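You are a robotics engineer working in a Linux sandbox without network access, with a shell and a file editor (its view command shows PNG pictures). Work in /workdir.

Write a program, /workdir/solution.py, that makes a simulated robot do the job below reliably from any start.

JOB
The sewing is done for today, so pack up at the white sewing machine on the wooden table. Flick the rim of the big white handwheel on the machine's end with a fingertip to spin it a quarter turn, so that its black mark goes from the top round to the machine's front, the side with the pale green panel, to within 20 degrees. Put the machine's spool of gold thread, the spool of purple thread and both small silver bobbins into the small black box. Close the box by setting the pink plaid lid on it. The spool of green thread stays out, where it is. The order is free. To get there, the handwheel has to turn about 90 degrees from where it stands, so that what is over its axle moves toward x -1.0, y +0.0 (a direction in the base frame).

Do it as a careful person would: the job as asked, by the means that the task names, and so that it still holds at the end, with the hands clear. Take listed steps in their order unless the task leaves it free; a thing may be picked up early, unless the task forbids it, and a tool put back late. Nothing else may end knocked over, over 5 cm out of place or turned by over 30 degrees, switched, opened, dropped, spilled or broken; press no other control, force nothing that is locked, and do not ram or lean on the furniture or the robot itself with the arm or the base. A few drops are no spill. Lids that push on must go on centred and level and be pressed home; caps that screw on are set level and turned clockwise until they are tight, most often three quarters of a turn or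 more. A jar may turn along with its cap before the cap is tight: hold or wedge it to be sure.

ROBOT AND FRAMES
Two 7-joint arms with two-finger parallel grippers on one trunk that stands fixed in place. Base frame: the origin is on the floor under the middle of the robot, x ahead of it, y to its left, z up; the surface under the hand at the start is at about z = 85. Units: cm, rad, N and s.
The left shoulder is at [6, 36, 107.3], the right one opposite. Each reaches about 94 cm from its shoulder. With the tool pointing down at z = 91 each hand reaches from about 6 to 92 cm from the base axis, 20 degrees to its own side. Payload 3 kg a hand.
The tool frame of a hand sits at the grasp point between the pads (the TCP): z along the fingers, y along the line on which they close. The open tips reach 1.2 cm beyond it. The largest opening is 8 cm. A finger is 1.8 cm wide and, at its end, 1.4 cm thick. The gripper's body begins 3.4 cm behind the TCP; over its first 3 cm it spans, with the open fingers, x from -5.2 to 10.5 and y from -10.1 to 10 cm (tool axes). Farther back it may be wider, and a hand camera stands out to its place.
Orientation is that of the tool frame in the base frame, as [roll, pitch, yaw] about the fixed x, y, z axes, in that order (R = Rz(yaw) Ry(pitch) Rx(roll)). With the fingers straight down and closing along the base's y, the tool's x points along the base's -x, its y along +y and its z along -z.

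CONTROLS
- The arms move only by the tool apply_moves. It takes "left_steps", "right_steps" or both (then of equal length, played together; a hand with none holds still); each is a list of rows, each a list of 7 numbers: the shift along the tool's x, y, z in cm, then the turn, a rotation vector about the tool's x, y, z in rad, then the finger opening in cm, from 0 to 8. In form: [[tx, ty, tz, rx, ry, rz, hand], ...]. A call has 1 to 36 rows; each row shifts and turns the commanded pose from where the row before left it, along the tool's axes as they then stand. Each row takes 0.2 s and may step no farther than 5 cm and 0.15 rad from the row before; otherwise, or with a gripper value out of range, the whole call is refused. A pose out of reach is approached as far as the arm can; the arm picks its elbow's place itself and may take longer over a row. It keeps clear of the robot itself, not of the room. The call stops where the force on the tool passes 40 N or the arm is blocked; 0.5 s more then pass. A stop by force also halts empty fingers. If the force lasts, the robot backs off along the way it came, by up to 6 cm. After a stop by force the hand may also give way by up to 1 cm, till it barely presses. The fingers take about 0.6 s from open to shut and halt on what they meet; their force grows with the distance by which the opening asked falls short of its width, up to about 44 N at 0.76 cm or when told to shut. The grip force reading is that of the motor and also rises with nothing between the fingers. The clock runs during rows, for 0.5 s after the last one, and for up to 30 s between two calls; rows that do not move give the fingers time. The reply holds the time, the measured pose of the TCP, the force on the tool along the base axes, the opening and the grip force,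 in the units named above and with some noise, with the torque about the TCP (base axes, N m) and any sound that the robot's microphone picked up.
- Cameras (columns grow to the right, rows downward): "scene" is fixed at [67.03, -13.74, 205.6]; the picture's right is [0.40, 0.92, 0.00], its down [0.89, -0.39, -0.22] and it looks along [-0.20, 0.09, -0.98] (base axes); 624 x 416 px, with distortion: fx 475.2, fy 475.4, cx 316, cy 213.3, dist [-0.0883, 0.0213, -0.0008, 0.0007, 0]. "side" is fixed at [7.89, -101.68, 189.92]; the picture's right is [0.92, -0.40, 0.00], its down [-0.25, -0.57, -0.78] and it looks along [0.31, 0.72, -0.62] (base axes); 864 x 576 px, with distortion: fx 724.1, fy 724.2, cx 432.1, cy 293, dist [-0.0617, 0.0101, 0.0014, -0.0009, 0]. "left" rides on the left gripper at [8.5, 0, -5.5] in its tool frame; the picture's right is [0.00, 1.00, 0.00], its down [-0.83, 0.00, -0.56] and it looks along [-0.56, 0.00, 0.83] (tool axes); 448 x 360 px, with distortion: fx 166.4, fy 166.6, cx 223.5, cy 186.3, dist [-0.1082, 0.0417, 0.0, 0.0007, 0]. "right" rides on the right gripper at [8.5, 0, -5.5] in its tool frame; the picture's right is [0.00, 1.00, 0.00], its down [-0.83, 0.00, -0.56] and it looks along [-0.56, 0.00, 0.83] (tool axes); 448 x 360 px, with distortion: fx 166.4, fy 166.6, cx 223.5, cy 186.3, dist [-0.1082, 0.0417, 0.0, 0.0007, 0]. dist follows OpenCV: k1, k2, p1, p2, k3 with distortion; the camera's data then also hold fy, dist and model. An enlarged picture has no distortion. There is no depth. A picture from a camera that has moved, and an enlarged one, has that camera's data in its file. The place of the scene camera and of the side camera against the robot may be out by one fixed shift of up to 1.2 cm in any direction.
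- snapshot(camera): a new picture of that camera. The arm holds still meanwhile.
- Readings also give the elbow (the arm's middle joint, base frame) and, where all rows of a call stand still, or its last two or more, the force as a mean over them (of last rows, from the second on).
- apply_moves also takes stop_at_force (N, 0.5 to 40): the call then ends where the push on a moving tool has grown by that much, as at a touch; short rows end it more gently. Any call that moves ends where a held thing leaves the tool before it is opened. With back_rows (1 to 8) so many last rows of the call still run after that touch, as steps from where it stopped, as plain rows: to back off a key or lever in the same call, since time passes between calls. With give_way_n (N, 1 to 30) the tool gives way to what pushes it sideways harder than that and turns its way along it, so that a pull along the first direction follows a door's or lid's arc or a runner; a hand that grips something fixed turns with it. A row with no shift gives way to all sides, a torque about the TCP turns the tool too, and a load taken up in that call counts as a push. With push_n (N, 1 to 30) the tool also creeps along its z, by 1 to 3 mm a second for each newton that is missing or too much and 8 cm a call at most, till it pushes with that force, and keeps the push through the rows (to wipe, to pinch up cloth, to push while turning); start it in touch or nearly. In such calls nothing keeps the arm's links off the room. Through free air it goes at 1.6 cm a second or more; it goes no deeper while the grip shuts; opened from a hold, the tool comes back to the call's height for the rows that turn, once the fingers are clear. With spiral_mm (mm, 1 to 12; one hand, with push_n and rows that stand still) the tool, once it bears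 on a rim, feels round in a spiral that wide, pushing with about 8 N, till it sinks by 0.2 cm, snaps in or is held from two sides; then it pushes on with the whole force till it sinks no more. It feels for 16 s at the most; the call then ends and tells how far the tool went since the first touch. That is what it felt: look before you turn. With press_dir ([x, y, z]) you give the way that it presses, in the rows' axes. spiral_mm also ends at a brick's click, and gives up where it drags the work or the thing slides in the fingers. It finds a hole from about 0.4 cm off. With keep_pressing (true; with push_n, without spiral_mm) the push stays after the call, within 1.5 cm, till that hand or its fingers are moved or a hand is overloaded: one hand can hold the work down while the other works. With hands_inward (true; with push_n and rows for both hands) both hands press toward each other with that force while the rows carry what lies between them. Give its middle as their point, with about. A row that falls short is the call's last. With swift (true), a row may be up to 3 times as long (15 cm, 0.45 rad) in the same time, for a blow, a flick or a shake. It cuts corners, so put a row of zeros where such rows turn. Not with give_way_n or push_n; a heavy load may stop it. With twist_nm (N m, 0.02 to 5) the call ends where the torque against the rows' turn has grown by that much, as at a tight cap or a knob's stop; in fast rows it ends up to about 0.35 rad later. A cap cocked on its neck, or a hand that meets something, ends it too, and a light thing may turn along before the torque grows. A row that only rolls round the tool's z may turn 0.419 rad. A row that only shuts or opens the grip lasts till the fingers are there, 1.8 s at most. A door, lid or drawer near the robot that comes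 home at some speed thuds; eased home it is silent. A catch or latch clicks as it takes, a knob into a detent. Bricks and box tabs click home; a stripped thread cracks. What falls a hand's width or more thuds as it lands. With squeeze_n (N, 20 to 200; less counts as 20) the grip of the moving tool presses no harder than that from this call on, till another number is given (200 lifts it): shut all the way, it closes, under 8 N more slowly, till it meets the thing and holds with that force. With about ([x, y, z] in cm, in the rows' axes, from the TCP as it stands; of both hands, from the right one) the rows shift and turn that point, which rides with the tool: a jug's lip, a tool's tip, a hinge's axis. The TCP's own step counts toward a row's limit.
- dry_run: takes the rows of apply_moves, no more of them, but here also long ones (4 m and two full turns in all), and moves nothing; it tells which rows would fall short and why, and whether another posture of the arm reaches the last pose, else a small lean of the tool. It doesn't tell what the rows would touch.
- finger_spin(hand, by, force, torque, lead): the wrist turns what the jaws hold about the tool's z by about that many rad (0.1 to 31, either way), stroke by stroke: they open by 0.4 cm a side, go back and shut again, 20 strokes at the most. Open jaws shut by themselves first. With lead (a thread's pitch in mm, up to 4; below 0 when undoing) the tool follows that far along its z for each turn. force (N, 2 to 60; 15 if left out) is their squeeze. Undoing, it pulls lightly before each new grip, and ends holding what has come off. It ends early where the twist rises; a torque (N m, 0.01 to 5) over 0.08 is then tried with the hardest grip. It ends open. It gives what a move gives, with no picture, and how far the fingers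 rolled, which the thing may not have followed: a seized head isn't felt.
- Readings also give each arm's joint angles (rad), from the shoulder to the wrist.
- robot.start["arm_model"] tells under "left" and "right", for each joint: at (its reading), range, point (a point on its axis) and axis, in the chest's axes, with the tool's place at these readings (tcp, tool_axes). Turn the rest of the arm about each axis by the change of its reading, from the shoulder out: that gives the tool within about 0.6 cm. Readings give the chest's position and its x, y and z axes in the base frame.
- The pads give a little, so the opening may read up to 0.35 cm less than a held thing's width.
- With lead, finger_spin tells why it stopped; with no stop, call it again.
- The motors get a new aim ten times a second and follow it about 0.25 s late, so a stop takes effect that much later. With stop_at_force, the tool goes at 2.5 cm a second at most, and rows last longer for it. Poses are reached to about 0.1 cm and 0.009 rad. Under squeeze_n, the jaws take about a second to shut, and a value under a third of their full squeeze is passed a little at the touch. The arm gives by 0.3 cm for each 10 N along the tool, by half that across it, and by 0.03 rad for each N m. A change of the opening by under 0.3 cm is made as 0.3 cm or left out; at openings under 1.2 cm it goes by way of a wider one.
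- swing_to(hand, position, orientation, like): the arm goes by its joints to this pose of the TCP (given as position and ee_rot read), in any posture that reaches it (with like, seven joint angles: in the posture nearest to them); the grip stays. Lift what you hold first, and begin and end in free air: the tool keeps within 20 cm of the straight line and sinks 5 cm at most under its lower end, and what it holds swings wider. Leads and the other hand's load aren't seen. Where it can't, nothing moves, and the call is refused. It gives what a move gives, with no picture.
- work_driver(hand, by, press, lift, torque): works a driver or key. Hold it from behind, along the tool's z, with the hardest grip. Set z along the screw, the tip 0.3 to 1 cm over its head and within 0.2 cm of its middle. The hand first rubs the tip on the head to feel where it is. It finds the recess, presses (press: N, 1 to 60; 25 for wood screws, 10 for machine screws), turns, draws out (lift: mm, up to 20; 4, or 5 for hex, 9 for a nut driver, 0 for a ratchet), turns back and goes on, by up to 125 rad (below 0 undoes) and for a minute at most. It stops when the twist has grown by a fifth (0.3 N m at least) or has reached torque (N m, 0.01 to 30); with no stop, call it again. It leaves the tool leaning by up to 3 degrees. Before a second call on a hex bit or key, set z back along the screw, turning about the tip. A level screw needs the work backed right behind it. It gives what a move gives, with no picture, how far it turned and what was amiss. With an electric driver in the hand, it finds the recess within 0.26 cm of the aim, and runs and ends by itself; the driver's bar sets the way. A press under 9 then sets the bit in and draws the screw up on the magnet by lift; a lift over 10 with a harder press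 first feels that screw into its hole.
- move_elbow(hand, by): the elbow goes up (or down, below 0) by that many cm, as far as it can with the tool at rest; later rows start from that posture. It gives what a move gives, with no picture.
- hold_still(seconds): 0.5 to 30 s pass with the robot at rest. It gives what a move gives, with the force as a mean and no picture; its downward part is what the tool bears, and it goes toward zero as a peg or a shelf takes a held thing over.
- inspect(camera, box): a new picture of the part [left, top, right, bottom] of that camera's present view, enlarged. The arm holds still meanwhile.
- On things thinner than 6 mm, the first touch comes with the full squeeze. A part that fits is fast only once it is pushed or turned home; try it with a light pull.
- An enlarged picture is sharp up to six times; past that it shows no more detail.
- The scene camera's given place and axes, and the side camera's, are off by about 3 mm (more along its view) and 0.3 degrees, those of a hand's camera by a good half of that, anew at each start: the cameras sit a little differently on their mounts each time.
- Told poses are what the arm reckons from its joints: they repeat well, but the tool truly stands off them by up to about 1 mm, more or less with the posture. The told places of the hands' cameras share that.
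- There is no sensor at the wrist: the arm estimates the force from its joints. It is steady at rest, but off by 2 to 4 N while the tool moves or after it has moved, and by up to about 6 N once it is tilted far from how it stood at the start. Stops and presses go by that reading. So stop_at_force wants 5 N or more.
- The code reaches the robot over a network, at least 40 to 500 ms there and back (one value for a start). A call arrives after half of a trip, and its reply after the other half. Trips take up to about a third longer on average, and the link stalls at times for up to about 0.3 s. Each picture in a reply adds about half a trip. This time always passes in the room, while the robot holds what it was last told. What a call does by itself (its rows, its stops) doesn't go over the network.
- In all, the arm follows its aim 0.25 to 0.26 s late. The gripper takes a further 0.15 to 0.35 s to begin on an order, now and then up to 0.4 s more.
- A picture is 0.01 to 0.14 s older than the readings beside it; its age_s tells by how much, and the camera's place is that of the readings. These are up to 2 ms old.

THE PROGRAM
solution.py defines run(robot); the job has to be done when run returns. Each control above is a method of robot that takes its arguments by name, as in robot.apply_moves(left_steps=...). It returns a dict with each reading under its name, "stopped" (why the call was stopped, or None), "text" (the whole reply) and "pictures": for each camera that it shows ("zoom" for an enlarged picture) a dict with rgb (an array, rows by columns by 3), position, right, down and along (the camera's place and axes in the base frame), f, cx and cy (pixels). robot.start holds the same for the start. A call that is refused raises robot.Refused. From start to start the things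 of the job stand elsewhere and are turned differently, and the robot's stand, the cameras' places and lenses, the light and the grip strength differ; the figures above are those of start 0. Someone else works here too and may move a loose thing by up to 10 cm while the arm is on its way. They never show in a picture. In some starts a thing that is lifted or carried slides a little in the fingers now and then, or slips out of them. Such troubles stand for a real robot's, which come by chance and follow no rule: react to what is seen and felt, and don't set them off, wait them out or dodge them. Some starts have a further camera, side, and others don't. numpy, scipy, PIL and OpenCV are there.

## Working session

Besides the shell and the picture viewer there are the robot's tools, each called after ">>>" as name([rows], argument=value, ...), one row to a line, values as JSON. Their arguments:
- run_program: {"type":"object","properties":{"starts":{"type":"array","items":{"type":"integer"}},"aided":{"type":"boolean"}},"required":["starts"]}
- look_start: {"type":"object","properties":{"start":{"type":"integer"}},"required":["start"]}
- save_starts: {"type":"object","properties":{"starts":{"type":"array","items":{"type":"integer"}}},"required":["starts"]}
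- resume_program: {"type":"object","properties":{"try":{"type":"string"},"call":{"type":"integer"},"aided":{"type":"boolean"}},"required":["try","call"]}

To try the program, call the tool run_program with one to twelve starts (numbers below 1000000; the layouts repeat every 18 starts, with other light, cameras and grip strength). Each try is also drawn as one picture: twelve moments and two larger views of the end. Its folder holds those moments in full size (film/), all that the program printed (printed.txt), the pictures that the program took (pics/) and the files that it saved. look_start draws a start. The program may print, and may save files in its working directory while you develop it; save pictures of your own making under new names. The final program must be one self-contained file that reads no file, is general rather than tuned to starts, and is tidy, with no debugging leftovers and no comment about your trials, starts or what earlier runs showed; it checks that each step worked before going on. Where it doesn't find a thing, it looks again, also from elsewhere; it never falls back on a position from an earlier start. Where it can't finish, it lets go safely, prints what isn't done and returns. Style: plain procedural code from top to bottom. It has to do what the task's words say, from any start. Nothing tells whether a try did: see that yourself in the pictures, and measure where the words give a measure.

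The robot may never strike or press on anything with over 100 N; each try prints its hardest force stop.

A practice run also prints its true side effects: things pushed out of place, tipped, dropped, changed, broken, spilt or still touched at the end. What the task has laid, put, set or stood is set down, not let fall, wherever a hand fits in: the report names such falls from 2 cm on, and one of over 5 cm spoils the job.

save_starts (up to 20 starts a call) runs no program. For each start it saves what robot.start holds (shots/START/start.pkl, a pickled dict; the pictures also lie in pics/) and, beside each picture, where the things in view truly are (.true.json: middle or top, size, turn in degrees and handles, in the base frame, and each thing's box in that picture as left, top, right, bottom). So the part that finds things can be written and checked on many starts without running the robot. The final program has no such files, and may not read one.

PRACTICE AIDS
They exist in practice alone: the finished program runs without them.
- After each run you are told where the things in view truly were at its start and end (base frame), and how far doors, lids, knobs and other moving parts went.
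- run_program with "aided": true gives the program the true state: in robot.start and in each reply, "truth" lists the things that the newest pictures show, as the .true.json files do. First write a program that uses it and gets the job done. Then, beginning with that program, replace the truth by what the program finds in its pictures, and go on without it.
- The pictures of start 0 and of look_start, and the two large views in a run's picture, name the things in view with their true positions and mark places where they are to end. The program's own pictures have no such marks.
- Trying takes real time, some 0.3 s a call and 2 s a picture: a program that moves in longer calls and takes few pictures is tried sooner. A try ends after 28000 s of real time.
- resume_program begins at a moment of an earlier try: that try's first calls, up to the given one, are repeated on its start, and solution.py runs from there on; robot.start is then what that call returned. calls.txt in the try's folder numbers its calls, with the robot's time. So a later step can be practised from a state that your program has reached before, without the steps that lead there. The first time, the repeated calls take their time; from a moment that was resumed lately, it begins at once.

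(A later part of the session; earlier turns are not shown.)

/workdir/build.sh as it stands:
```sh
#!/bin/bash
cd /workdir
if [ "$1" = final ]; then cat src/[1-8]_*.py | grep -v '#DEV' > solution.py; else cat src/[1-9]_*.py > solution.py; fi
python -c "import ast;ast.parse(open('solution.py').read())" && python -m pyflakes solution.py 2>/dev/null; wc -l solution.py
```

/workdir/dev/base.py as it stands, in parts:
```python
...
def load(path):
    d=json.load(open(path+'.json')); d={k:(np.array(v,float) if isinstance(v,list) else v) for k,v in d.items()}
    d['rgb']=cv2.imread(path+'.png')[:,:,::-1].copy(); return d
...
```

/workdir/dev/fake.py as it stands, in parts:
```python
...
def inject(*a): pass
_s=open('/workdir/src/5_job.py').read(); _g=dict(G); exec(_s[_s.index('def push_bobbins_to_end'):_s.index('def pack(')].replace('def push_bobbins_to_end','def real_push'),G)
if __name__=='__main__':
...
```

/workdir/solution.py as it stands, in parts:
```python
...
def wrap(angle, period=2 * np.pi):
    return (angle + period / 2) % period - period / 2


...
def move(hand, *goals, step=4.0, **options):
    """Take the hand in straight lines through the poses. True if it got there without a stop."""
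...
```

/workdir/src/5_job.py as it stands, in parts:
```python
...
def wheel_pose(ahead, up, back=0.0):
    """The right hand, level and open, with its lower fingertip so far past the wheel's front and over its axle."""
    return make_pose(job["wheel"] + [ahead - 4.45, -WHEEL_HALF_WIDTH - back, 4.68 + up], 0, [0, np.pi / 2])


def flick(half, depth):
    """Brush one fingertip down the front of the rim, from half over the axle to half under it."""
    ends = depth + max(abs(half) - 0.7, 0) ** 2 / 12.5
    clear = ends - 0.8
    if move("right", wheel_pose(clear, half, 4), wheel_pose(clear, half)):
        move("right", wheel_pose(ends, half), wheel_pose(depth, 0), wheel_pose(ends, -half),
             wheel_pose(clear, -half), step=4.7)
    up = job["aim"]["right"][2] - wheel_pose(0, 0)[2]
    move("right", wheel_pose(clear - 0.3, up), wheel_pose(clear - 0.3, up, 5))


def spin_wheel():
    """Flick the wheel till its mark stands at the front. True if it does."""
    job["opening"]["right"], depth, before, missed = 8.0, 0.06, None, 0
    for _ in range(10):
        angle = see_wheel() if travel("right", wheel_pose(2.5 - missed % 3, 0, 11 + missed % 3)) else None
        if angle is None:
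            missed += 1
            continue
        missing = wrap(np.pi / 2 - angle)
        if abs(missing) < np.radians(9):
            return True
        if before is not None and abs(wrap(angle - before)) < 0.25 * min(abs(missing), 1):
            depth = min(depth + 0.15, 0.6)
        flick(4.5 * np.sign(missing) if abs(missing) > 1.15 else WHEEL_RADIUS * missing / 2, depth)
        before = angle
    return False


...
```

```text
truly, at the start (base frame, cm): handwheel middle [74.0, 1.9, 109.0], turned to -0.0 degrees (shut 0.0, open 360.0); bobbin middle [47.9, 10.9, 85.6], turned 25.0 degrees; black pin box middle [41.5, -4.0, 87.6], turned 100.0 degrees; bobbin middle [59.1, 23.9, 85.6], turned -102.0 degrees; gold topstitching thread middle [76.5, 10.0, 116.6], turned -90.0 degrees; thread spool middle [51.7, -36.9, 87.1], turned -115.0 degrees; plaid box lid middle [49.5, 21.6, 86.2], turned -59.0 degrees; stitch dial middle [63.5, 11.7, 107.2], turned to -40.0 degrees (shut -40.0, open 40.0); presser foot lever middle [67.0, 29.9, 103.2], turned to 0.0 degrees (shut 0.0, open 45.0)
truly, at the end (base frame, cm): handwheel middle [74.0, 1.9, 109.0], turned to 80.8 degrees (shut 0.0, open 360.0); bobbin middle [41.9, -1.0, 86.0], turned 18.0 degrees; black pin box middle [41.3, -4.1, 87.6], turned 100.0 degrees; bobbin middle [39.2, -1.6, 86.0], turned -89.0 degrees; gold topstitching thread middle [42.4, -4.4, 87.5], turned -65.0 degrees; thread spool middle [39.8, -3.9, 87.5], turned -106.0 degrees; plaid box lid middle [41.2, -4.1, 89.6], turned -81.0 degrees
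truly, parts that move: handwheel turns from 0 (shut) to 360 (open) degrees: -0 at the start, -0 to 80.8 on the way, 80.8 at the end; stitch dial turns from -40 (shut) to 40 (open) degrees: -40 at the start, -40 to -40 on the way, -40 at the end; presser foot lever turns from 0 (shut) to 45 (open) degrees: 0 at the start, 0 to 0 on the way, 0 at the end; start and stop key slides from 0 (shut) to 2 (open) mm: -0 at the start, -0 to -0 on the way, -0 at the end; iron heat dial turns from 0 (shut) to 270 (open) degrees: 0 at the start, 0 to 0 on the way, 0 at the end; sewing machine power key slides from 0 (shut) to 2 (open) mm: -0 at the start, -0 to -0 on the way, -0 at the end; presser foot slides from 0 (shut) to 10 (open) mm: 0 at the start, 0 to 0 on the way, 0 at the end
   calib left [ 8.65 -0.16 -5.44] 0.67
   calib right [ 8.46 -0.05 -5.49] 0.66
   SEARCH t 19.2 #12 gold(77,10|0.39) box(42,-4|0.57) lid(50,21|0.54) purple(52,-37|0.70) green(40,-30|0.63) bobbin(48,11|0.59) bobbin(59,24|0.59)
   wheel -3 (6) score 0.40 moved [-0.3  0.3 -0.1] err [-0.06  0.12 -0.06] -0.0
   wheel 82 (6) score 0.41 moved [ 0.  0. -0.] err [-0.06  0.13 -0.09] 80.8
   gripped yaw 0.0 slant 0.20 l bobbin rel [ 0. -0.  1.] tilt 0 w 1.91 at [58.9 23.9 86.6] t 111.3 
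   set aside l bobbin rel [0.1 0.  1. ] tilt 0 w 1.91 at [50.8  9.  86.6] t 120.3 stopped in row 6 (left hand): the force on the tool changed 
   seen spool lean [0. 0.] [ 76.8   9.8 114.5] -> [ 76.5   9.9 114.5] score 0.38 err 0.07 t 263.2 #40
   gripped yaw -3.1 slant -0.35 l spool rel [-0.7 -0.   1.6] tilt 0 w 2.56 at [ 76.6  10.  118.3] t 277.0 
   set aside l spool rel [ 0.5 -0.   1.5] tilt 48 w 2.48 at [51.3  9.  88.8] t 286.7 
   seen gold lean [1.57 0.04] [51.2  9.  85. ] -> [53.   8.8 86.3] score 0.57 err 0.03 t 294.0 #43
   seen gold lean [-1.57 -0.03] [53.   8.8 86.3] -> [49.   8.8 86.3] score 0.56 err 0.16 t 309.0 #44
   GONE spool [49.   8.8 86.3] 314.2
   untwist left 1.923 -> -0.019 325.1 
   SEARCH t 336.6 #55 box(41,-4|0.61) lid(50,21|0.57) green(40,-30|0.65) gold(51,9|0.00)
   seen gold lean [1.57 0.03] [51.3  8.6 85. ] -> [53.   8.9 86.3] score 0.56 err 0.03 t 356.4 #56
   pushed l spool rel [-3.4  0.   1.1] tilt 90 w 0.0 at [48.2  8.8 87.4] t 377.2 stopped in row 5 (left hand): the force on the tool changed 
   seen gold lean [1.57 0.04] [53.7  8.9 86.3] -> [53.6  8.9 86.3] score 0.58 err 0.09 t 389.2 #57
   seen gold lean [-1.57 -0.04] [53.6  8.9 86.3] -> [49.5  8.8 86.3] score 0.59 err 0.06 t 393.9 #58
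   gripped yaw -3.1 slant 1.02 l spool rel [0.9 0.  1. ] tilt 90 w 2.48 at [50.3  8.8 86.7] t 401.0 
   set aside l spool rel [ 0.8 -0.   1.1] tilt 30 w 2.48 at [43.   9.  88.8] t 411.8 
   seen gold lean [0. 0.] [43.2  9.  85. ] -> [44.3  9.1 85. ] score 0.62 err 0.07 t 430.8 #59
   lid on: z 0.05 tilt 0.011 score 0.67 [-0.4  0.3]
All done.
t 520.8 [('s', -0.4, -1.1), ('s', 0.5, 1.3), ('b', 2.9, -1.2), ('b', 2.8, 1.6)]

start 128: the program ran to its end; ended at 378 s after 268 calls; force stops 0; side effects: none; picture: runs/032_start128/film.png
truly, at the start (base frame, cm): handwheel middle [79.0, 1.9, 109.0], turned to -0.0 degrees (shut 0.0, open 360.0); bobbin middle [65.1, 6.5, 85.6], turned -62.0 degrees; black pin box middle [32.8, -3.1, 87.6], turned 179.0 degrees; bobbin middle [37.7, 24.6, 85.6], turned -3.0 degrees; gold topstitching thread middle [81.5, 10.0, 116.6], turned -90.0 degrees; thread spool middle [31.1, -16.7, 87.1], turned 19.0 degrees; plaid box lid middle [38.5, 7.5, 86.2], turned -81.0 degrees; stitch dial middle [68.5, 11.7, 107.2], turned to -40.0 degrees (shut -40.0, open 40.0)
truly, at the end (base frame, cm): handwheel middle [79.0, 1.9, 109.0], turned to 96.9 degrees (shut 0.0, open 360.0); bobbin middle [29.8, -5.1, 86.0], turned -154.0 degrees; black pin box middle [32.7, -3.5, 87.6], turned 178.0 degrees; bobbin middle [29.8, -2.2, 86.0], turned -101.0 degrees; gold topstitching thread middle [32.2, -4.8, 87.5], turned 28.0 degrees; thread spool middle [33.7, -2.3, 87.5], turned 16.0 degrees; plaid box lid middle [32.6, -3.4, 89.6], turned -2.0 degrees
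truly, parts that move: handwheel turns from 0 (shut) to 360 (open) degrees: -0 at the start, -0 to 96.9 on the way, 96.9 at the end; stitch dial turns from -40 (shut) to 40 (open) degrees: -40 at the start, -40 to -40 on the way, -40 at the end; iron heat dial turns from 0 (shut) to 270 (open) degrees: 0 at the start, 0 to 0 on the way, 0 at the end; presser foot lever turns from 0 (shut) to 45 (open) degrees: 0 at the start, 0 to 0 on the way, 0 at the end; sewing machine power key slides from 0 (shut) to 2 (open) mm: -0 at the start, -0 to -0 on the way, -0 at the end
   calib left [ 8.59  0.06 -5.55] 0.62
   calib right [ 8.62  0.13 -5.32] 0.61
   SEARCH t 16.2 #12 gold(81,10|0.42) box(33,-3|0.59) lid(39,7|0.52) green(45,-30|0.63) spool(31,-17|0.62) bobbin(65,6|0.65) bobbin(38,24|0.52)
   wheel -3 (6) score 0.37 moved [0.1 0.3 0.1] err [0.03 0.05 0.09] -0.0
   wheel 98 (6) score 0.37 moved [-0. -0. -0.] err [0.02 0.05 0.06] 96.9
   set aside l bobbin rel [-0.1 -0.1  0.7] tilt 1 w 1.93 at [48.  15.  86.4] t 66.9 
   gripped yaw 0.0 slant 0.30 l bobbin rel [-0.1 -0.   1.1] tilt 0 w 1.96 at [64.7  6.6 86.6] t 125.2 
   set aside l bobbin rel [-0.   0.   1.1] tilt 0 w 1.96 at [55.7  6.  86.6] t 132.4 
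   seen spool lean [0. 0.] [ 81.4   9.8 114.5] -> [ 81.6  10.  114.5] score 0.30 err 0.07 t 221.4 #35
   seen spool lean [0. 0.] [ 81.6  10.  114.5] -> [ 81.6  10.  114.5] score 0.38 err 0.06 t 228.4 #36
   gripped yaw -3.1 slant -0.55 l spool rel [-0.8  0.   1.2] tilt 1 w 2.57 at [ 81.6   9.9 118.1] t 237.3 
   set aside l spool rel [-0.8  0.1  1.3] tilt 1 w 2.56 at [56.3  9.  88.6] t 247.3 
   seen purple lean [0. 0.] [ 31.2 -16.7  85. ] -> [ 31.1 -16.6  85. ] score 0.64 err 0.07 t 291.8 #44
   seen lid lean [0. 0.] [38.5  7.6 85. ] -> [45.   2.6 85. ] score 0.46 err 0.34 t 327.9 #52
   lid on: z -0.03 tilt 0.011 score 0.67 [-0.3 -0.3]
All done.
t 377.8 [('s', -1.1, -1.1), ('s', 0.5, 1.3), ('b', 2.9, -1.1), ('b', 2.8, 1.7)]

start 129: the program ran to its end; ended at 351 s after 279 calls; force stops 0; side effects: none; picture: runs/032_start129/film.png
truly, at the start (base frame, cm): handwheel middle [69.0, -3.1, 109.0], turned to -0.0 degrees (shut 0.0, open 360.0); bobbin middle [51.9, 2.5, 85.6], turned 18.0 degrees; black pin box middle [36.0, -6.3, 87.6], turned 115.0 degrees; bobbin middle [45.0, -2.4, 85.6], turned 76.0 degrees; gold topstitching thread middle [71.5, 5.0, 116.6], turned -90.0 degrees; thread spool middle [27.4, -8.1, 87.1], turned -52.0 degrees; plaid box lid middle [24.8, 8.1, 86.2], turned 165.0 degrees; stitch dial middle [58.5, 6.7, 107.2], turned to -40.0 degrees (shut -40.0, open 40.0)
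truly, at the end (base frame, cm): handwheel middle [69.0, -3.1, 109.0], turned to 84.4 degrees (shut 0.0, open 360.0); bobbin middle [33.1, -4.2, 86.0], turned 18.0 degrees; black pin box middle [35.7, -6.3, 87.6], turned 114.0 degrees; bobbin middle [36.1, -3.0, 86.0], turned 69.0 degrees; gold topstitching thread middle [37.2, -6.6, 87.5], turned -20.0 degrees; thread spool middle [34.2, -6.2, 87.5], turned 33.0 degrees; plaid box lid middle [35.8, -6.3, 89.6], turned 114.0 degrees
truly, parts that move: handwheel turns from 0 (shut) to 360 (open) degrees: -0 at the start, -0 to 84.4 on the way, 84.4 at the end; stitch dial turns from -40 (shut) to 40 (open) degrees: -40 at the start, -40 to -40 on the way, -40 at the end; presser foot lever turns from 0 (shut) to 45 (open) degrees: 0 at the start, 0 to 0 on the way, 0 at the end; start and stop key slides from 0 (shut) to 2 (open) mm: -0 at the start, -0 to -0 on the way, -0 at the end; iron heat dial turns from 0 (shut) to 270 (open) degrees: 0 at the start, 0 to 0 on the way, 0 at the end; sewing machine power key slides from 0 (shut) to 2 (open) mm: -0 at the start, -0 to -0 on the way, -0 at the end
   calib left [ 8.59  0.17 -5.56] 0.7
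   calib right [ 8.39  0.08 -5.49] 0.6
   SEARCH t 15.2 #12 gold(71,5|0.41) box(36,-6|0.59) lid(25,8|0.52) purple(27,-8|0.68) green(35,-35|0.66) bobbin(52,3|0.63) bobbin(45,-2|0.57)
   wheel -3 (7) score 0.42 moved [0.1 0.1 0.1] err [0.01 0.1  0.08] -0.0
   wheel 76 (6) score 0.41 moved [0. 0. 0.] err [0.01 0.12 0.08] 75.6
   wheel 80 (7) score 0.43 moved [-0. -0. -0.] err [-0.02  0.08  0.07] 79.3
   wheel 86 (6) score 0.44 moved [-0.  0. -0.] err [-0.02  0.1   0.05] 84.4
   gripped yaw -0.8 slant 0.30 l spool rel [ 0.4 -0.   1.7] tilt 0 w 2.49 at [ 71.4   5.1 118.3] t 220.5 
   set aside l spool rel [ 0.4 -0.   1.7] tilt 0 w 2.49 at [46.3  6.  88.8] t 231.0 stopped in row 5 (left hand): the force on the tool changed 
   elbow -0.1 -> 4.9 
   untwist right 1.34 -> 0.258 299.7 
   set aside r lid rel [ 0.  -0.1  1. ] tilt 0 w 6.79 at [29.7  6.1 87.2] t 305.6 
   lid on: z 0.04 tilt 0.014 score 0.63 [-0.4  0.2]
All done.
t 350.6 [('s', -0.9, -1.2), ('s', 0.7, 1.3), ('b', 2.9, -1.7), ('b', 3.0, 1.4)]

start 130: the program ran to its end; ended at 406 s after 288 calls; force stops 0; side effects: none; picture: runs/032_start130/film.png
truly, at the start (base frame, cm): handwheel middle [69.0, 1.9, 109.0], turned to -0.0 degrees (shut 0.0, open 360.0); bobbin middle [55.5, 8.6, 85.6], turned 166.0 degrees; black pin box middle [23.8, -8.8, 87.6], turned -152.0 degrees; bobbin middle [31.3, 24.9, 85.6], turned 1.0 degrees; gold topstitching thread middle [71.5, 10.0, 116.6], turned -90.0 degrees; thread spool middle [31.7, -19.3, 87.1], turned -65.0 degrees; plaid box lid middle [25.1, 6.0, 86.2], turned -4.0 degrees; stitch dial middle [58.5, 11.7, 107.2], turned to -40.0 degrees (shut -40.0, open 40.0)
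truly, at the end (base frame, cm): handwheel middle [69.0, 1.9, 109.0], turned to 83.0 degrees (shut 0.0, open 360.0); bobbin middle [25.7, -6.6, 86.0], turned 110.0 degrees; black pin box middle [23.7, -9.2, 87.6], turned -152.0 degrees; bobbin middle [26.8, -8.7, 86.0], turned -53.0 degrees; gold topstitching thread middle [24.9, -10.0, 87.5], turned -121.0 degrees; thread spool middle [22.2, -8.6, 87.5], turned -67.0 degrees; plaid box lid middle [23.7, -9.3, 89.6], turned 28.0 degrees
truly, parts that move: handwheel turns from 0 (shut) to 360 (open) degrees: -0 at the start, -0 to 83 on the way, 83 at the end; stitch dial turns from -40 (shut) to 40 (open) degrees: -40 at the start, -40 to -40 on the way, -40 at the end; presser foot lever turns from 0 (shut) to 45 (open) degrees: 0 at the start, 0 to 0 on the way, 0 at the end; iron heat dial turns from 0 (shut) to 270 (open) degrees: 0 at the start, 0 to 0 on the way, 0 at the end; sewing machine power key slides from 0 (shut) to 2 (open) mm: -0 at the start, -0 to -0 on the way, -0 at the end
   calib left [ 8.38  0.14 -5.42] 0.61
   calib right [ 8.56 -0.2  -5.52] 0.65
   SEARCH t 16.7 #12 gold(71,10|0.38) box(24,-9|0.54) lid(25,6|0.56) green(35,-30|0.63) spool(32,-19|0.68) bobbin(55,9|0.62) bobbin(31,25|0.46)
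   wheel -2 (7) score 0.41 moved [ 0.3 -0.1 -0. ] err [ 0.03  0.04 -0.03] -0.0
   wheel 84 (6) score 0.42 moved [-0.  0. -0.] err [-0.    0.05 -0.04] 83.0
   gripped yaw -3.1 slant 0.30 l bobbin rel [-0.1 -0.   1. ] tilt 0 w 1.92 at [31.6 24.9 86.6] t 76.3 
   set aside l bobbin rel [-0.1  0.   1. ] tilt 1 w 1.92 at [40.3 15.  86.6] t 83.8 
   gripped yaw 0.0 slant 0.42 l bobbin rel [-0.  -0.   1.2] tilt 0 w 1.94 at [55.   8.6 86.7] t 157.2 
   set aside l bobbin rel [ 0.1 -0.   1.2] tilt 1 w 1.94 at [45.6  8.9 86.8] t 165.2 
   untwist left 0.834 -> 0.124 204.7 
   gripped yaw -0.8 slant 0.20 l spool rel [ 0.3 -0.   1.8] tilt 0 w 2.47 at [ 71.5  10.1 118.4] t 261.6 
   set aside l spool rel [0.3 0.  1.8] tilt 0 w 2.47 at [46.3  9.  88.9] t 271.4 
   seen purple lean [0. 0.] [ 31.7 -19.4  85. ] -> [ 31.7 -19.2  85. ] score 0.62 err 0.08 t 311.2 #45
   set aside l spool rel [-0.1 -0.   2. ] tilt 0 w 2.52 at [ 40.3 -15.   89.1] t 326.4 stopped in row 6 (left hand): the force on the tool changed 
   spot spool [-1.   1.2  0.  89.6] margin 0.2
   down l spool rel [-0.1 -0.1  2.1] tilt 0 w 2.52 at [22.3 -8.1 89.6] t 352.4 stopped in row 13 (left hand): the force on the tool changed
   lid on: z 0.03 tilt 0.010 score 0.64 [-0.2 -0.4]
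All done.
t 406.4 [('s', 0.6, -1.3), ('s', -1.0, 1.2), ('b', 2.9, 1.4), ('b', 3.0, -1.0)]

start 131: the program ran to its end; ended at 353 s after 262 calls; force stops 1, the hardest at 40 N; side effects: none; picture: runs/032_start131/film.png
truly, at the start (base frame, cm): handwheel middle [69.0, 6.9, 109.0], turned to -0.0 degrees (shut 0.0, open 360.0); bobbin middle [27.9, 19.7, 85.6], turned -94.0 degrees; black pin box middle [22.0, -5.4, 87.6], turned -95.0 degrees; bobbin middle [55.3, 12.2, 85.6], turned 40.0 degrees; gold topstitching thread middle [71.5, 15.0, 116.6], turned -90.0 degrees; thread spool middle [39.5, -4.7, 87.1], turned -160.0 degrees; plaid box lid middle [38.1, 12.6, 86.2], turned 171.0 degrees
truly, at the end (base frame, cm): handwheel middle [69.0, 6.9, 109.0], turned to 81.4 degrees (shut 0.0, open 360.0); bobbin middle [23.3, -2.4, 86.0], turned -103.0 degrees; black pin box middle [21.8, -5.3, 87.6], turned -94.0 degrees; bobbin middle [20.7, -2.1, 86.0], turned 95.0 degrees; gold topstitching thread middle [22.9, -6.2, 87.5], turned -58.0 degrees; thread spool middle [20.5, -4.4, 87.5], turned -75.0 degrees; plaid box lid middle [21.8, -5.3, 89.6], turned 85.0 degrees; stitch dial middle [58.5, 16.7, 107.2], turned to -40.0 degrees (shut -40.0, open 40.0)
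truly, parts that move: handwheel turns from 0 (shut) to 360 (open) degrees: -0 at the start, -0 to 81.4 on the way, 81.4 at the end; stitch dial turns from -40 (shut) to 40 (open) degrees: -40 at the start, -40 to -40 on the way, -40 at the end; iron heat dial turns from 0 (shut) to 270 (open) degrees: 0 at the start, 0 to 0 on the way, 0 at the end; presser foot lever turns from 0 (shut) to 45 (open) degrees: 0 at the start, 0 to 0 on the way, 0 at the end; presser foot slides from 0 (shut) to 10 (open) mm: 0 at the start, 0 to 0 on the way, 0 at the end; sewing machine power key slides from 0 (shut) to 2 (open) mm: -0 at the start, -0 to -0 on the way, -0 at the end
   calib left [ 8.59  0.03 -5.54] 0.69
   calib right [ 8.53  0.09 -5.56] 0.69
   SEARCH t 15.0 #12 gold(71,15|0.50) box(22,-5|0.45) lid(38,13|0.54) purple(39,-5|0.71) spool(35,-25|0.69 ERR 20.9) bobbin(55,12|0.66) bobbin(28,20|0.49)
   wheel -3 (8) score 0.45 moved [ 0.1  0.  -0. ] err [ 0.01 -0.   -0.02] -0.0
   MOVE FAILED right 37.4 [-0.4  0.   4.1] [ 65.    6.  109.2   0.    0.    1.6] elbow [24.11, -28.92, 133.5] ): the force on the tool passed its limit at 40 N (t
   wheel 48 (7) score 0.44 moved [ 0.  0. -0.] err [ 0.03  0.02 -0.03] 48.8
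   wheel 82 (7) score 0.45 moved [ 0. -0.  0.] err [ 0.04  0.02 -0.  ] 81.4
   set aside r bobbin rel [0.  0.  0.8] tilt 0 w 1.92 at [30.   3.1 86.4] t 71.9 
   gripped yaw 0.0 slant 0.30 l bobbin rel [0. 0. 1.] tilt 0 w 1.94 at [55.  12.2 86.6] t 134.0 
   set aside l bobbin rel [ 0. -0.  1.] tilt 1 w 1.94 at [35.7  3.  86.6] t 141.7 
   gripped yaw -0.8 slant 0.20 l spool rel [ 0.4 -0.   1.8] tilt 0 w 2.5 at [ 71.5  15.  118.5] t 261.0 
   set aside l spool rel [0.4 0.  2.2] tilt 0 w 2.47 at [46.3  3.  89.4] t 270.7 stopped in row 5 (left hand): the force on the tool changed 
   lid width 6.58
   MOVE FAILED left 338.6 [ 0.6 -0.7  0. ] [22.  -5.4 92.6 -1.6 -0.1  0.1] elbow [9.31, 28.19, 138.81] : the held thing left the tool; the commanded pose i
   lid on: z 0.06 tilt 0.008 score 0.60 [-0.2  0.2]
All done.
t 353.0 [('s', -0.8, -1.1), ('s', 0.8, 1.3), ('b', 3.0, -1.3), ('b', 3.1, 1.3)]

start 132: the program ran to its end; ended at 508 s after 326 calls; force stops 0; side effects: none; picture: runs/032_start132/film.png
truly, at the start (base frame, cm): handwheel middle [74.0, 16.9, 109.0], turned to -0.0 degrees (shut 0.0, open 360.0); bobbin middle [43.5, 31.7, 85.6], turned 113.0 degrees; black pin box middle [34.1, 12.9, 87.6], turned 45.0 degrees; bobbin middle [51.2, 21.5, 85.6], turned -21.0 degrees; gold topstitching thread middle [76.5, 25.0, 116.6], turned -90.0 degrees; thread spool middle [41.7, -23.0, 87.1], turned 63.0 degrees; plaid box lid middle [32.3, 30.3, 86.2], turned -44.0 degrees; stitch dial middle [63.5, 26.7, 107.2], turned to -40.0 degrees (shut -40.0, open 40.0); presser foot lever middle [67.0, 44.9, 103.2], turned to 0.0 degrees (shut 0.0, open 45.0)
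truly, at the end (base frame, cm): handwheel middle [74.0, 16.9, 109.0], turned to 90.0 degrees (shut 0.0, open 360.0); bobbin middle [37.0, 14.4, 86.0], turned 71.0 degrees; black pin box middle [34.1, 13.2, 87.6], turned 45.0 degrees; bobbin middle [35.3, 16.2, 86.0], turned -36.0 degrees; gold topstitching thread middle [34.3, 11.6, 87.5], turned 38.0 degrees; thread spool middle [33.5, 14.5, 87.5], turned 153.0 degrees; plaid box lid middle [34.0, 13.2, 89.6], turned 45.0 degrees; stitch dial middle [63.6, 26.7, 107.2], turned to -40.0 degrees (shut -40.0, open 40.0)
truly, parts that move: handwheel turns from 0 (shut) to 360 (open) degrees: -0 at the start, -0 to 100.6 on the way, 90 at the end; stitch dial turns from -40 (shut) to 40 (open) degrees: -40 at the start, -40 to -40 on the way, -40 at the end; presser foot lever turns from 0 (shut) to 45 (open) degrees: 0 at the start, 0 to 0 on the way, 0 at the end; iron heat dial turns from 0 (shut) to 270 (open) degrees: 0 at the start, 0 to 0 on the way, 0 at the end; sewing machine power key slides from 0 (shut) to 2 (open) mm: -0 at the start, -0 to -0 on the way, -0 at the end
   calib left [ 8.44 -0.04 -5.29] 0.71
   calib right [ 8.74 -0.04 -5.91] 0.7
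   SEARCH t 18.2 #12 gold(77,25|0.46) box(34,13|0.64) lid(33,30|0.59) purple(42,-23|0.74) green(40,-15|0.68) bobbin(51,21|0.65) bobbin(44,32|0.58)
   wheel -2 (7) score 0.45 moved [-0.4  0.  -0.2] err [-0.08  0.11 -0.18] -0.0
   wheel 102 (7) score 0.47 moved [-0.  0. -0.] err [-0.12  0.14 -0.22] 100.6
   wheel 91 (7) score 0.47 moved [ 0. -0.  0.] err [-0.1   0.12 -0.21] 89.9
   down l bobbin rel [ 0.1 -0.   1.2] tilt 0 w 1.93 at [33.4 13.8 87.2] t 123.6 
   gripped yaw -0.5 slant 0.20 l spool rel [ 0.3 -0.   1.7] tilt 1 w 2.54 at [ 76.5  25.  118.4] t 236.7 
   set aside l spool rel [0.3 0.1 1.8] tilt 0 w 2.5 at [51.2 15.  88.9] t 246.6 
   lid width 6.23
   gripped yaw -0.8 slant -0.35 l lid rel [-0.4  0.   1.1] tilt 0 w 6.77 at [32.3 30.3 87.3] t 323.4 
   held lid rel [-0.89 -0.08 -0.33] tilt 0.08 score 0.51 err 0.31 t 327.2 #50
   held lid rel [-1.    0.   -0.16] tilt 0.02 score 0.60 err 0.23 t 329.7 #51
   held lid rel [-0.9  -0.06 -0.31] tilt 0.07 score 0.52 err 0.34 t 333.7 #52
   set aside l lid rel [-0.4  0.   1.1] tilt 0 w 6.8 at [44.7  6.  87.3] t 337.1 
   lifted l lid rel [-0.   0.1 12.8] tilt 0 w 6.82 at [44.6  6.  99. ] t 361.0 
   held lid rel [ 1.32 -0.05  1.07] tilt 0.21 score 0.24 err 10.65 t 362.1 #55
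   take failed l lid rel [-0.   0.1 12.8] tilt 0 w 6.82 at [44.6  6.  99. ] t 362.1 
   SEARCH t 381.4 #64 box(34,13|0.71) lid(45,6|0.56) green(40,-15|0.70)
   MOVE FAILED right 411.9 [-0. -0.  0.] [44.5  6.  91.3 -0.8  0.   0. ] elbow [22.42, -28.53, 134.6] ): the held thing left the tool; the commanded pose 
   lifted r lid rel [ 0.1  0.1 12.8] tilt 0 w 6.68 at [44.5  5.9 99. ] t 413.0 
   held lid rel [-1.34  0.18 -0.08] tilt 0.23 score 0.22 err 11.80 t 414.2 #66
   take failed r lid rel [ 0.   0.1 12.8] tilt 0 w 6.68 at [44.5  6.  99. ] t 414.2 
   SEARCH t 432.1 #75 box(34,13|0.62) lid(44,6|0.63) green(40,-15|0.71)
   lid width 6.59
   held lid rel [-0.11  0.04  0.44] tilt 0.01 score 0.66 err 0.11 t 483.7 #79
   held lid rel [-0.12  0.06  0.46] tilt 0.12 score 0.59 err 0.13 t 487.4 #81
   over l lid rel [-0.1 -0.   1.5] tilt 7 w 6.79 at [34.2 12.  94.8] t 487.4 
   held lid rel [-0.12  0.05  0.46] tilt 0.00 score 0.61 err 0.13 t 496.6 #82
   lid on: z 0.04 tilt 0.003 score 0.62 [-0.   0.4]
All done.
t 508.1 [('s', -1.0, -1.3), ('s', 0.5, 1.3), ('b', 2.9, 1.2), ('b', 2.9, -1.2)]

start 133: the program ran to its end; ended at 430 s after 259 calls; force stops 1, the hardest at 40 N; side effects: none; picture: runs/032_start133/film.png
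truly, at the start (base frame, cm): handwheel middle [84.0, 6.9, 109.0], turned to -0.0 degrees (shut 0.0, open 360.0); bobbin middle [54.8, 13.3, 85.6], turned -164.0 degrees; black pin box middle [40.0, -5.6, 87.6], turned -20.0 degrees; bobbin middle [69.5, 34.0, 85.6], turned -39.0 degrees; gold topstitching thread middle [86.5, 15.0, 116.6], turned -90.0 degrees; thread spool middle [52.0, -34.1, 87.1], turned -67.0 degrees; plaid box lid middle [38.8, 11.7, 86.2], turned -116.0 degrees; stitch dial middle [73.5, 16.7, 107.2], turned to -40.0 degrees (shut -40.0, open 40.0)
truly, at the end (base frame, cm): handwheel middle [84.0, 6.9, 109.0], turned to 87.8 degrees (shut 0.0, open 360.0); bobbin middle [37.2, -3.7, 86.0], turned 81.0 degrees; black pin box middle [39.5, -5.8, 87.6], turned -20.0 degrees; bobbin middle [36.2, -6.4, 86.0], turned -146.0 degrees; gold topstitching thread middle [40.7, -5.0, 87.5], turned -20.0 degrees; thread spool middle [38.5, -6.9, 87.5], turned 4.0 degrees; plaid box lid middle [39.4, -5.7, 89.6], turned 160.0 degrees
truly, parts that move: handwheel turns from 0 (shut) to 360 (open) degrees: -0 at the start, -0 to 87.8 on the way, 87.8 at the end; stitch dial turns from -40 (shut) to 40 (open) degrees: -40 at the start, -40 to -40 on the way, -40 at the end; iron heat dial turns from 0 (shut) to 270 (open) degrees: 0 at the start, 0 to 0 on the way, 0 at the end; presser foot lever turns from 0 (shut) to 45 (open) degrees: 0 at the start, 0 to 0 on the way, 0 at the end; sewing machine power key slides from 0 (shut) to 2 (open) mm: -0 at the start, -0 to -0 on the way, -0 at the end
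   calib left [ 8.45  0.16 -5.66] 0.69
   calib right [ 8.52  0.1  -5.69] 0.61
   SEARCH t 19.2 #12 gold(87,15|0.34) box(40,-5|0.58) lid(39,11|0.50) green(50,-25|0.65) purple(52,-34|0.64) bobbin(55,13|0.55) bobbin(70,34|0.54)
   wheel -3 (7) score 0.44 moved [-0.4  0.5  0.1] err [-0.09  0.19  0.06] -0.0
   MOVE FAILED right 43.7 [-0.3  0.   4.3] [ 79.9   6.2 109.2   0.    0.    1.6] elbow [34.41, -27.19, 120.81] ): the force on the tool passed its limit at 40 N (t
   wheel 46 (6) score 0.42 moved [ 0. -0. -0.] err [-0.08  0.18  0.04] 47.8
   wheel 78 (7) score 0.43 moved [-0.  0.  0.] err [-0.12  0.2   0.04] 77.6
   wheel 79 (6) score 0.43 moved [ 0. -0.  0.] err [-0.08  0.19  0.05] 78.5
   wheel 89 (7) score 0.42 moved [ 0.  0. -0.] err [-0.07  0.2   0.04] 87.8
   gripped yaw 0.0 slant 0.30 l bobbin rel [-0.   0.1  1.1] tilt 1 w 1.91 at [69.2 33.9 86.6] t 144.0 
   set aside l bobbin rel [-0.   0.   1.1] tilt 0 w 1.91 at [56.7  9.1 86.6] t 153.3 
   seen spool lean [0. 0.] [ 86.8  14.7 114.5] -> [ 86.5  15.  114.5] score 0.29 err 0.04 t 300.1 #43
   seen spool lean [0. 0.] [ 86.5  15.  114.5] -> [ 86.6  15.  114.5] score 0.33 err 0.07 t 307.9 #44
   gripped yaw -3.1 slant -0.70 l spool rel [-0.9 -0.1  1. ] tilt 0 w 2.58 at [ 86.6  14.9 117.9] t 317.6 
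   set aside l spool rel [-0.9 -0.1  1. ] tilt 0 w 2.58 at [61.3  2.9 88.5] t 329.3 
   lid on: z 0.04 tilt 0.021 score 0.62 [-0.5 -0.1]
All done.
t 430.2 [('s', -0.9, -1.1), ('s', 0.6, 1.4), ('b', 2.9, -1.2), ('b', 2.9, 1.6)]

start 134: the program ran to its end; ended at 348 s after 252 calls; force stops 0; side effects: none; picture: runs/032_start134/film.png
truly, at the start (base frame, cm): handwheel middle [69.0, 1.9, 109.0], turned to -0.0 degrees (shut 0.0, open 360.0); bobbin middle [39.8, 26.7, 85.6], turned 75.0 degrees; black pin box middle [40.9, -1.1, 87.6], turned 77.0 degrees; bobbin middle [35.8, 22.5, 85.6], turned 90.0 degrees; gold topstitching thread middle [71.5, 10.0, 116.6], turned -90.0 degrees; thread spool middle [30.0, -10.8, 87.1], turned -76.0 degrees; plaid box lid middle [26.3, 9.4, 86.2], turned -160.0 degrees; stitch dial middle [58.5, 11.7, 107.2], turned to -40.0 degrees (shut -40.0, open 40.0); presser foot lever middle [62.0, 29.9, 103.2], turned to 0.0 degrees (shut 0.0, open 45.0)
truly, at the end (base frame, cm): handwheel middle [69.0, 1.9, 109.0], turned to 95.3 degrees (shut 0.0, open 360.0); bobbin middle [41.5, -4.2, 86.0], turned -3.0 degrees; black pin box middle [41.2, -1.1, 87.6], turned 78.0 degrees; bobbin middle [39.1, -3.7, 86.0], turned 105.0 degrees; gold topstitching thread middle [42.2, -2.0, 87.5], turned -42.0 degrees; thread spool middle [40.2, 0.1, 87.5], turned -73.0 degrees; plaid box lid middle [41.2, -1.2, 89.6], turned -103.0 degrees
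truly, parts that move: handwheel turns from 0 (shut) to 360 (open) degrees: -0 at the start, -0 to 95.3 on the way, 95.3 at the end; stitch dial turns from -40 (shut) to 40 (open) degrees: -40 at the start, -40 to -40 on the way, -40 at the end; presser foot lever turns from 0 (shut) to 45 (open) degrees: 0 at the start, 0 to 0 on the way, 0 at the end; start and stop key slides from 0 (shut) to 2 (open) mm: -0 at the start, -0 to -0 on the way, -0 at the end; iron heat dial turns from 0 (shut) to 270 (open) degrees: 0 at the start, 0 to 0 on the way, 0 at the end; sewing machine power key slides from 0 (shut) to 2 (open) mm: -0 at the start, -0 to -0 on the way, -0 at the end; needle bar slides from 0 (shut) to 28 (open) mm: 15.1 at the start, 15.1 to 15.1 on the way, 15.1 at the end; presser foot slides from 0 (shut) to 10 (open) mm: 0 at the start, 0 to 0 on the way, 0 at the end
   calib left [ 8.49  0.28 -5.43] 0.62
   calib right [ 8.24 -0.03 -5.18] 0.64
   SEARCH t 15.2 #12 gold(71,10|0.37) box(41,-1|0.55) lid(26,9|0.54) green(35,-30|0.55) spool(30,-11|0.61) bobbin(40,27|0.48) bobbin(35,23|0.46)
   wheel -3 (6) score 0.38 moved [ 0.3 -0.1  0.1] err [ 0.04 -0.01  0.11] -0.0
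   wheel 96 (6) score 0.37 moved [-0.  0. -0.] err [-0.    0.03  0.1 ] 95.3
   gripped yaw -2.1 slant 0.20 l bobbin rel [ 0. -0.  1.] tilt 1 w 1.92 at [35.9 22.6 86.6] t 67.9 
   set aside l bobbin rel [-0. -0.  1.] tilt 0 w 1.92 at [40.1 15.2 86.6] t 75.2 stopped in row 6 (left hand): the force on the tool changed 
   held bobbin rel [ 0.31 -0.   -0.26] tilt 0.02 score 0.64 err 0.29 t 98.6 #19
   gripped yaw -1.3 slant 0.20 l spool rel [ 0.5 -0.1  1.7] tilt 0 w 2.47 at [ 71.6   9.9 118.4] t 214.6 
   set aside l spool rel [ 0.5 -0.   1.7] tilt 1 w 2.47 at [46.3 14.9 88.9] t 224.4 stopped in row 5 (left hand): the force on the tool changed 
   seen purple lean [0. 0.] [ 29.9 -10.8  85. ] -> [ 30.  -10.8  85. ] score 0.62 err 0.03 t 264.2 #42
   spot spool [-1.  -1.2  0.  89.6] margin 0.16
   untwist right 1.25 -> 0.002 322.5 
   seat r lid rel [-0.1 -0.1  1.3] tilt 0 w 6.65 at [41.1 -1.2 90.9] t 337.0 stopped in row 3 (right hand): the force on the tool changed
   lid on: z 0.05 tilt 0.012 score 0.60 [ 0.3 -0.2]
All done.
t 348.1 [('s', 1.0, 1.2), ('s', -0.6, -1.2), ('b', -2.9, 1.5), ('b', -2.9, -1.0)]
```

```bash
cd /workdir; python - <<'E'
import pickle,glob,numpy as np
for r in ['031_start115','032_start131','032_start133','032_start134']:
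    d=pickle.load(open(f'runs/{r}/log.pkl','rb'))
    for m in [m for m in d['moves'] if 'flick' in m['who']][:3]:
        print(r,m['time'],np.round(np.subtract(m['right_position'],d['wheel']),2),m['right_ft_force'],len(m['args']['right_steps']),m['stopped'])
E
cut -c1-230 v/fake1.txt | grep -v ' OK ' ; grep -c ' OK ' v/fake1.txt
```

```text
031_start115 35.6 [-4.04 -0.9   9.25] [2.2, -4.9, 3.4] 4 None
031_start115 36.9 [-4.39 -0.86  4.41] [-1.2, -7.0, 1.4] 4 stopped in row 4 (right hand): the force on the tool passed its limit at 40 N (the readings are from after the stop); the commanded pose is now the measured one
031_start115 38.1 [-4.25 -5.89  4.38] [0.7, -3.7, 2.2] 3 None
032_start131 36.1 [-4.06 -0.84  9.18] [-0.5, 0.1, 0.3] 4 None
032_start131 37.4 [-4.47 -0.9   4.29] [-5.7, -2.8, -1.1] 4 stopped in row 4 (right hand): the force on the tool passed its limit at 40 N (the readings are from after the stop); the commanded pose is now the measured one
032_start131 38.5 [-4.25 -5.84  4.3 ] [-1.1, -1.9, 0.9] 3 None
032_start133 42.2 [-4.07 -0.95  9.24] [2.8, 0.6, 0.1] 4 None
032_start133 43.7 [-4.35 -0.9   4.47] [-0.8, 0.3, 0.8] 4 stopped in row 4 (right hand): the force on the tool passed its limit at 40 N (the readings are from after the stop); the commanded pose is now the measured one
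032_start133 45.0 [-4.27 -5.92  4.41] [2.7, 0.2, 0.8] 3 None
032_start134 35.5 [-3.97 -0.95  9.11] [0.0, -5.2, -0.8] 4 None
032_start134 37.7 [-4.01 -0.89  0.1 ] [0.1, -4.3, -1.1] 4 None
032_start134 38.8 [-4.31 -5.94  0.1 ] [2.2, -3.5, -1.5] 3 None
11 FAIL 280 281s {'moved bobbin gap 3.9': 1, 'slip bobbin tipped gap 2.6': 1, 'slip spool tipped gap 0.3': 1} {'TRAVEL FAILED': 6, 'no way': 23}
        MOVE FAILED right 76 [-3.  10.8  0. ] [ 47.   -6.6 103.    0.3   0.    0. ] elbow [0. 0. 0.] 
        TRAVEL FAILED right [ 47.   -6.6 103.    0.3   0.    0. ] False
        TRAVEL FAILED right [50.2  5.1 99.  -1.7 -0.1 -0.4] True
        MOVE FAILED left 177 [15.8  2.6 23.7] [51.3 12.  97.8 -0.8  0.2 -0.2] elbow [0. 0. 0.] 
        TRAVEL FAILED left [51.3 12.  97.8 -0.8  0.2 -0.2] False
        no way to reach spool [60.15 14.42 86.3 ]
     Not done: the gold and the purple spool into the box; the lid onto the box.
     W [ 74.    6.9 109. ] [('box', [40.3, -8.8, 87.6], -1.26, [0.0, 0.0]), ('gold', [62.2, 13.8, 86.3], 0.0, [-1.5, 0.5]), ('lid', [27.2, 2.1, 86.2], 0.16, [0.0, 0.0]), ('green', [40.0, -25.1, 87.1], 0.0, [0.0, 0.0])]
12 FAIL 243 141s {'moved bobbin gap 1.9': 1, 'slip spool tipped gap 4.7': 1, 'slip spool tipped gap 1.3': 1, 'ik': 3} {'TRAVEL FAILED': 6, 'no way': 24}
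        MOVE FAILED left 71 [13.7  0.7 -0. ] [ 24.5 -15.9 103.   -2.    0.    0. ] elbow [0. 0. 0.] 
        TRAVEL FAILED left [ 24.5 -15.9 103.   -2.    0.    0. ] False
        MOVE FAILED left 87 [22.   8.6 27.6] [46.3  6.  97.9 -1.6  0.  -0.2] elbow [0. 0. 0.] 
        TRAVEL FAILED left [46.3  6.  97.9 -1.6  0.  -0.2] False
        TRAVEL FAILED left [ 37.7 -22.4  99.   -1.6  -0.    0.5] True
        no way to reach spool [56.98 14.47 86.3 ]
     Not done: the gold and the purple spool into the box; the lid onto the box.
     W [ 69.    6.9 109. ] [('box', [27.2, -9.4, 87.6], -0.38, [0.0, 0.0]), ('gold', [57.1, 12.4, 86.3], 0.0, [-0.1, 1.6]), ('lid', [27.8, 4.1, 86.2], 0.12, [0.0, 0.0]), ('green', [35.0, -25.1, 87.1], 0.0, [0.0, 0.0])]
15
```

```bash
cd /workdir; python - <<'E'
def sub(f,a,b,n=1):
    s=open(f).read(); assert s.count(a)==n,(f,a,s.count(a)); open(f,'w').write(s.replace(a,b))
j='src/5_job.py'
sub(j,'''    ends = depth + max(abs(half) - 0.7, 0) ** 2 / 12.5
    clear = ends - 0.8
    if move("right", wheel_pose(clear, half, 4), wheel_pose(clear, half)):
        move("right", wheel_pose(ends, half), wheel_pose(depth, 0), wheel_pose(ends, -half),
             wheel_pose(clear, -half), step=4.7)
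''','''    bulge = max(abs(half) - 0.7, 0) ** 2 / 12.5
    ends, middle, clear = depth + 1.1 * bulge, depth - 0.22 * bulge, depth + bulge - 0.8
    if move("right", wheel_pose(clear, half, 4), wheel_pose(clear, half)):
        move("right", wheel_pose(ends, half), wheel_pose(middle, 0), wheel_pose(ends, -half),
             wheel_pose(clear, -half), step=4.9)
''')
sub(j,'''        if abs(missing) < np.radians(9):
            return True
        if before is not None and abs(wrap(angle - before)) < 0.25 * min(abs(missing), 1):
            depth = min(depth + 0.15, 0.6)
''','''        if abs(missing) < np.radians(11):
            return True
        if before is not None and (abs(missing) < 0.4 or abs(wrap(angle - before)) < 0.25 * min(abs(missing), 1)):
            depth = min(depth + 0.12, 0.5)
''')
E
./build.sh; cat >> solution.py <<'E'
pack=lambda kind: True
close_box=lambda: True
search=lambda *a: None
park=lambda hand: None
E
```

```text
1570 solution.py
```

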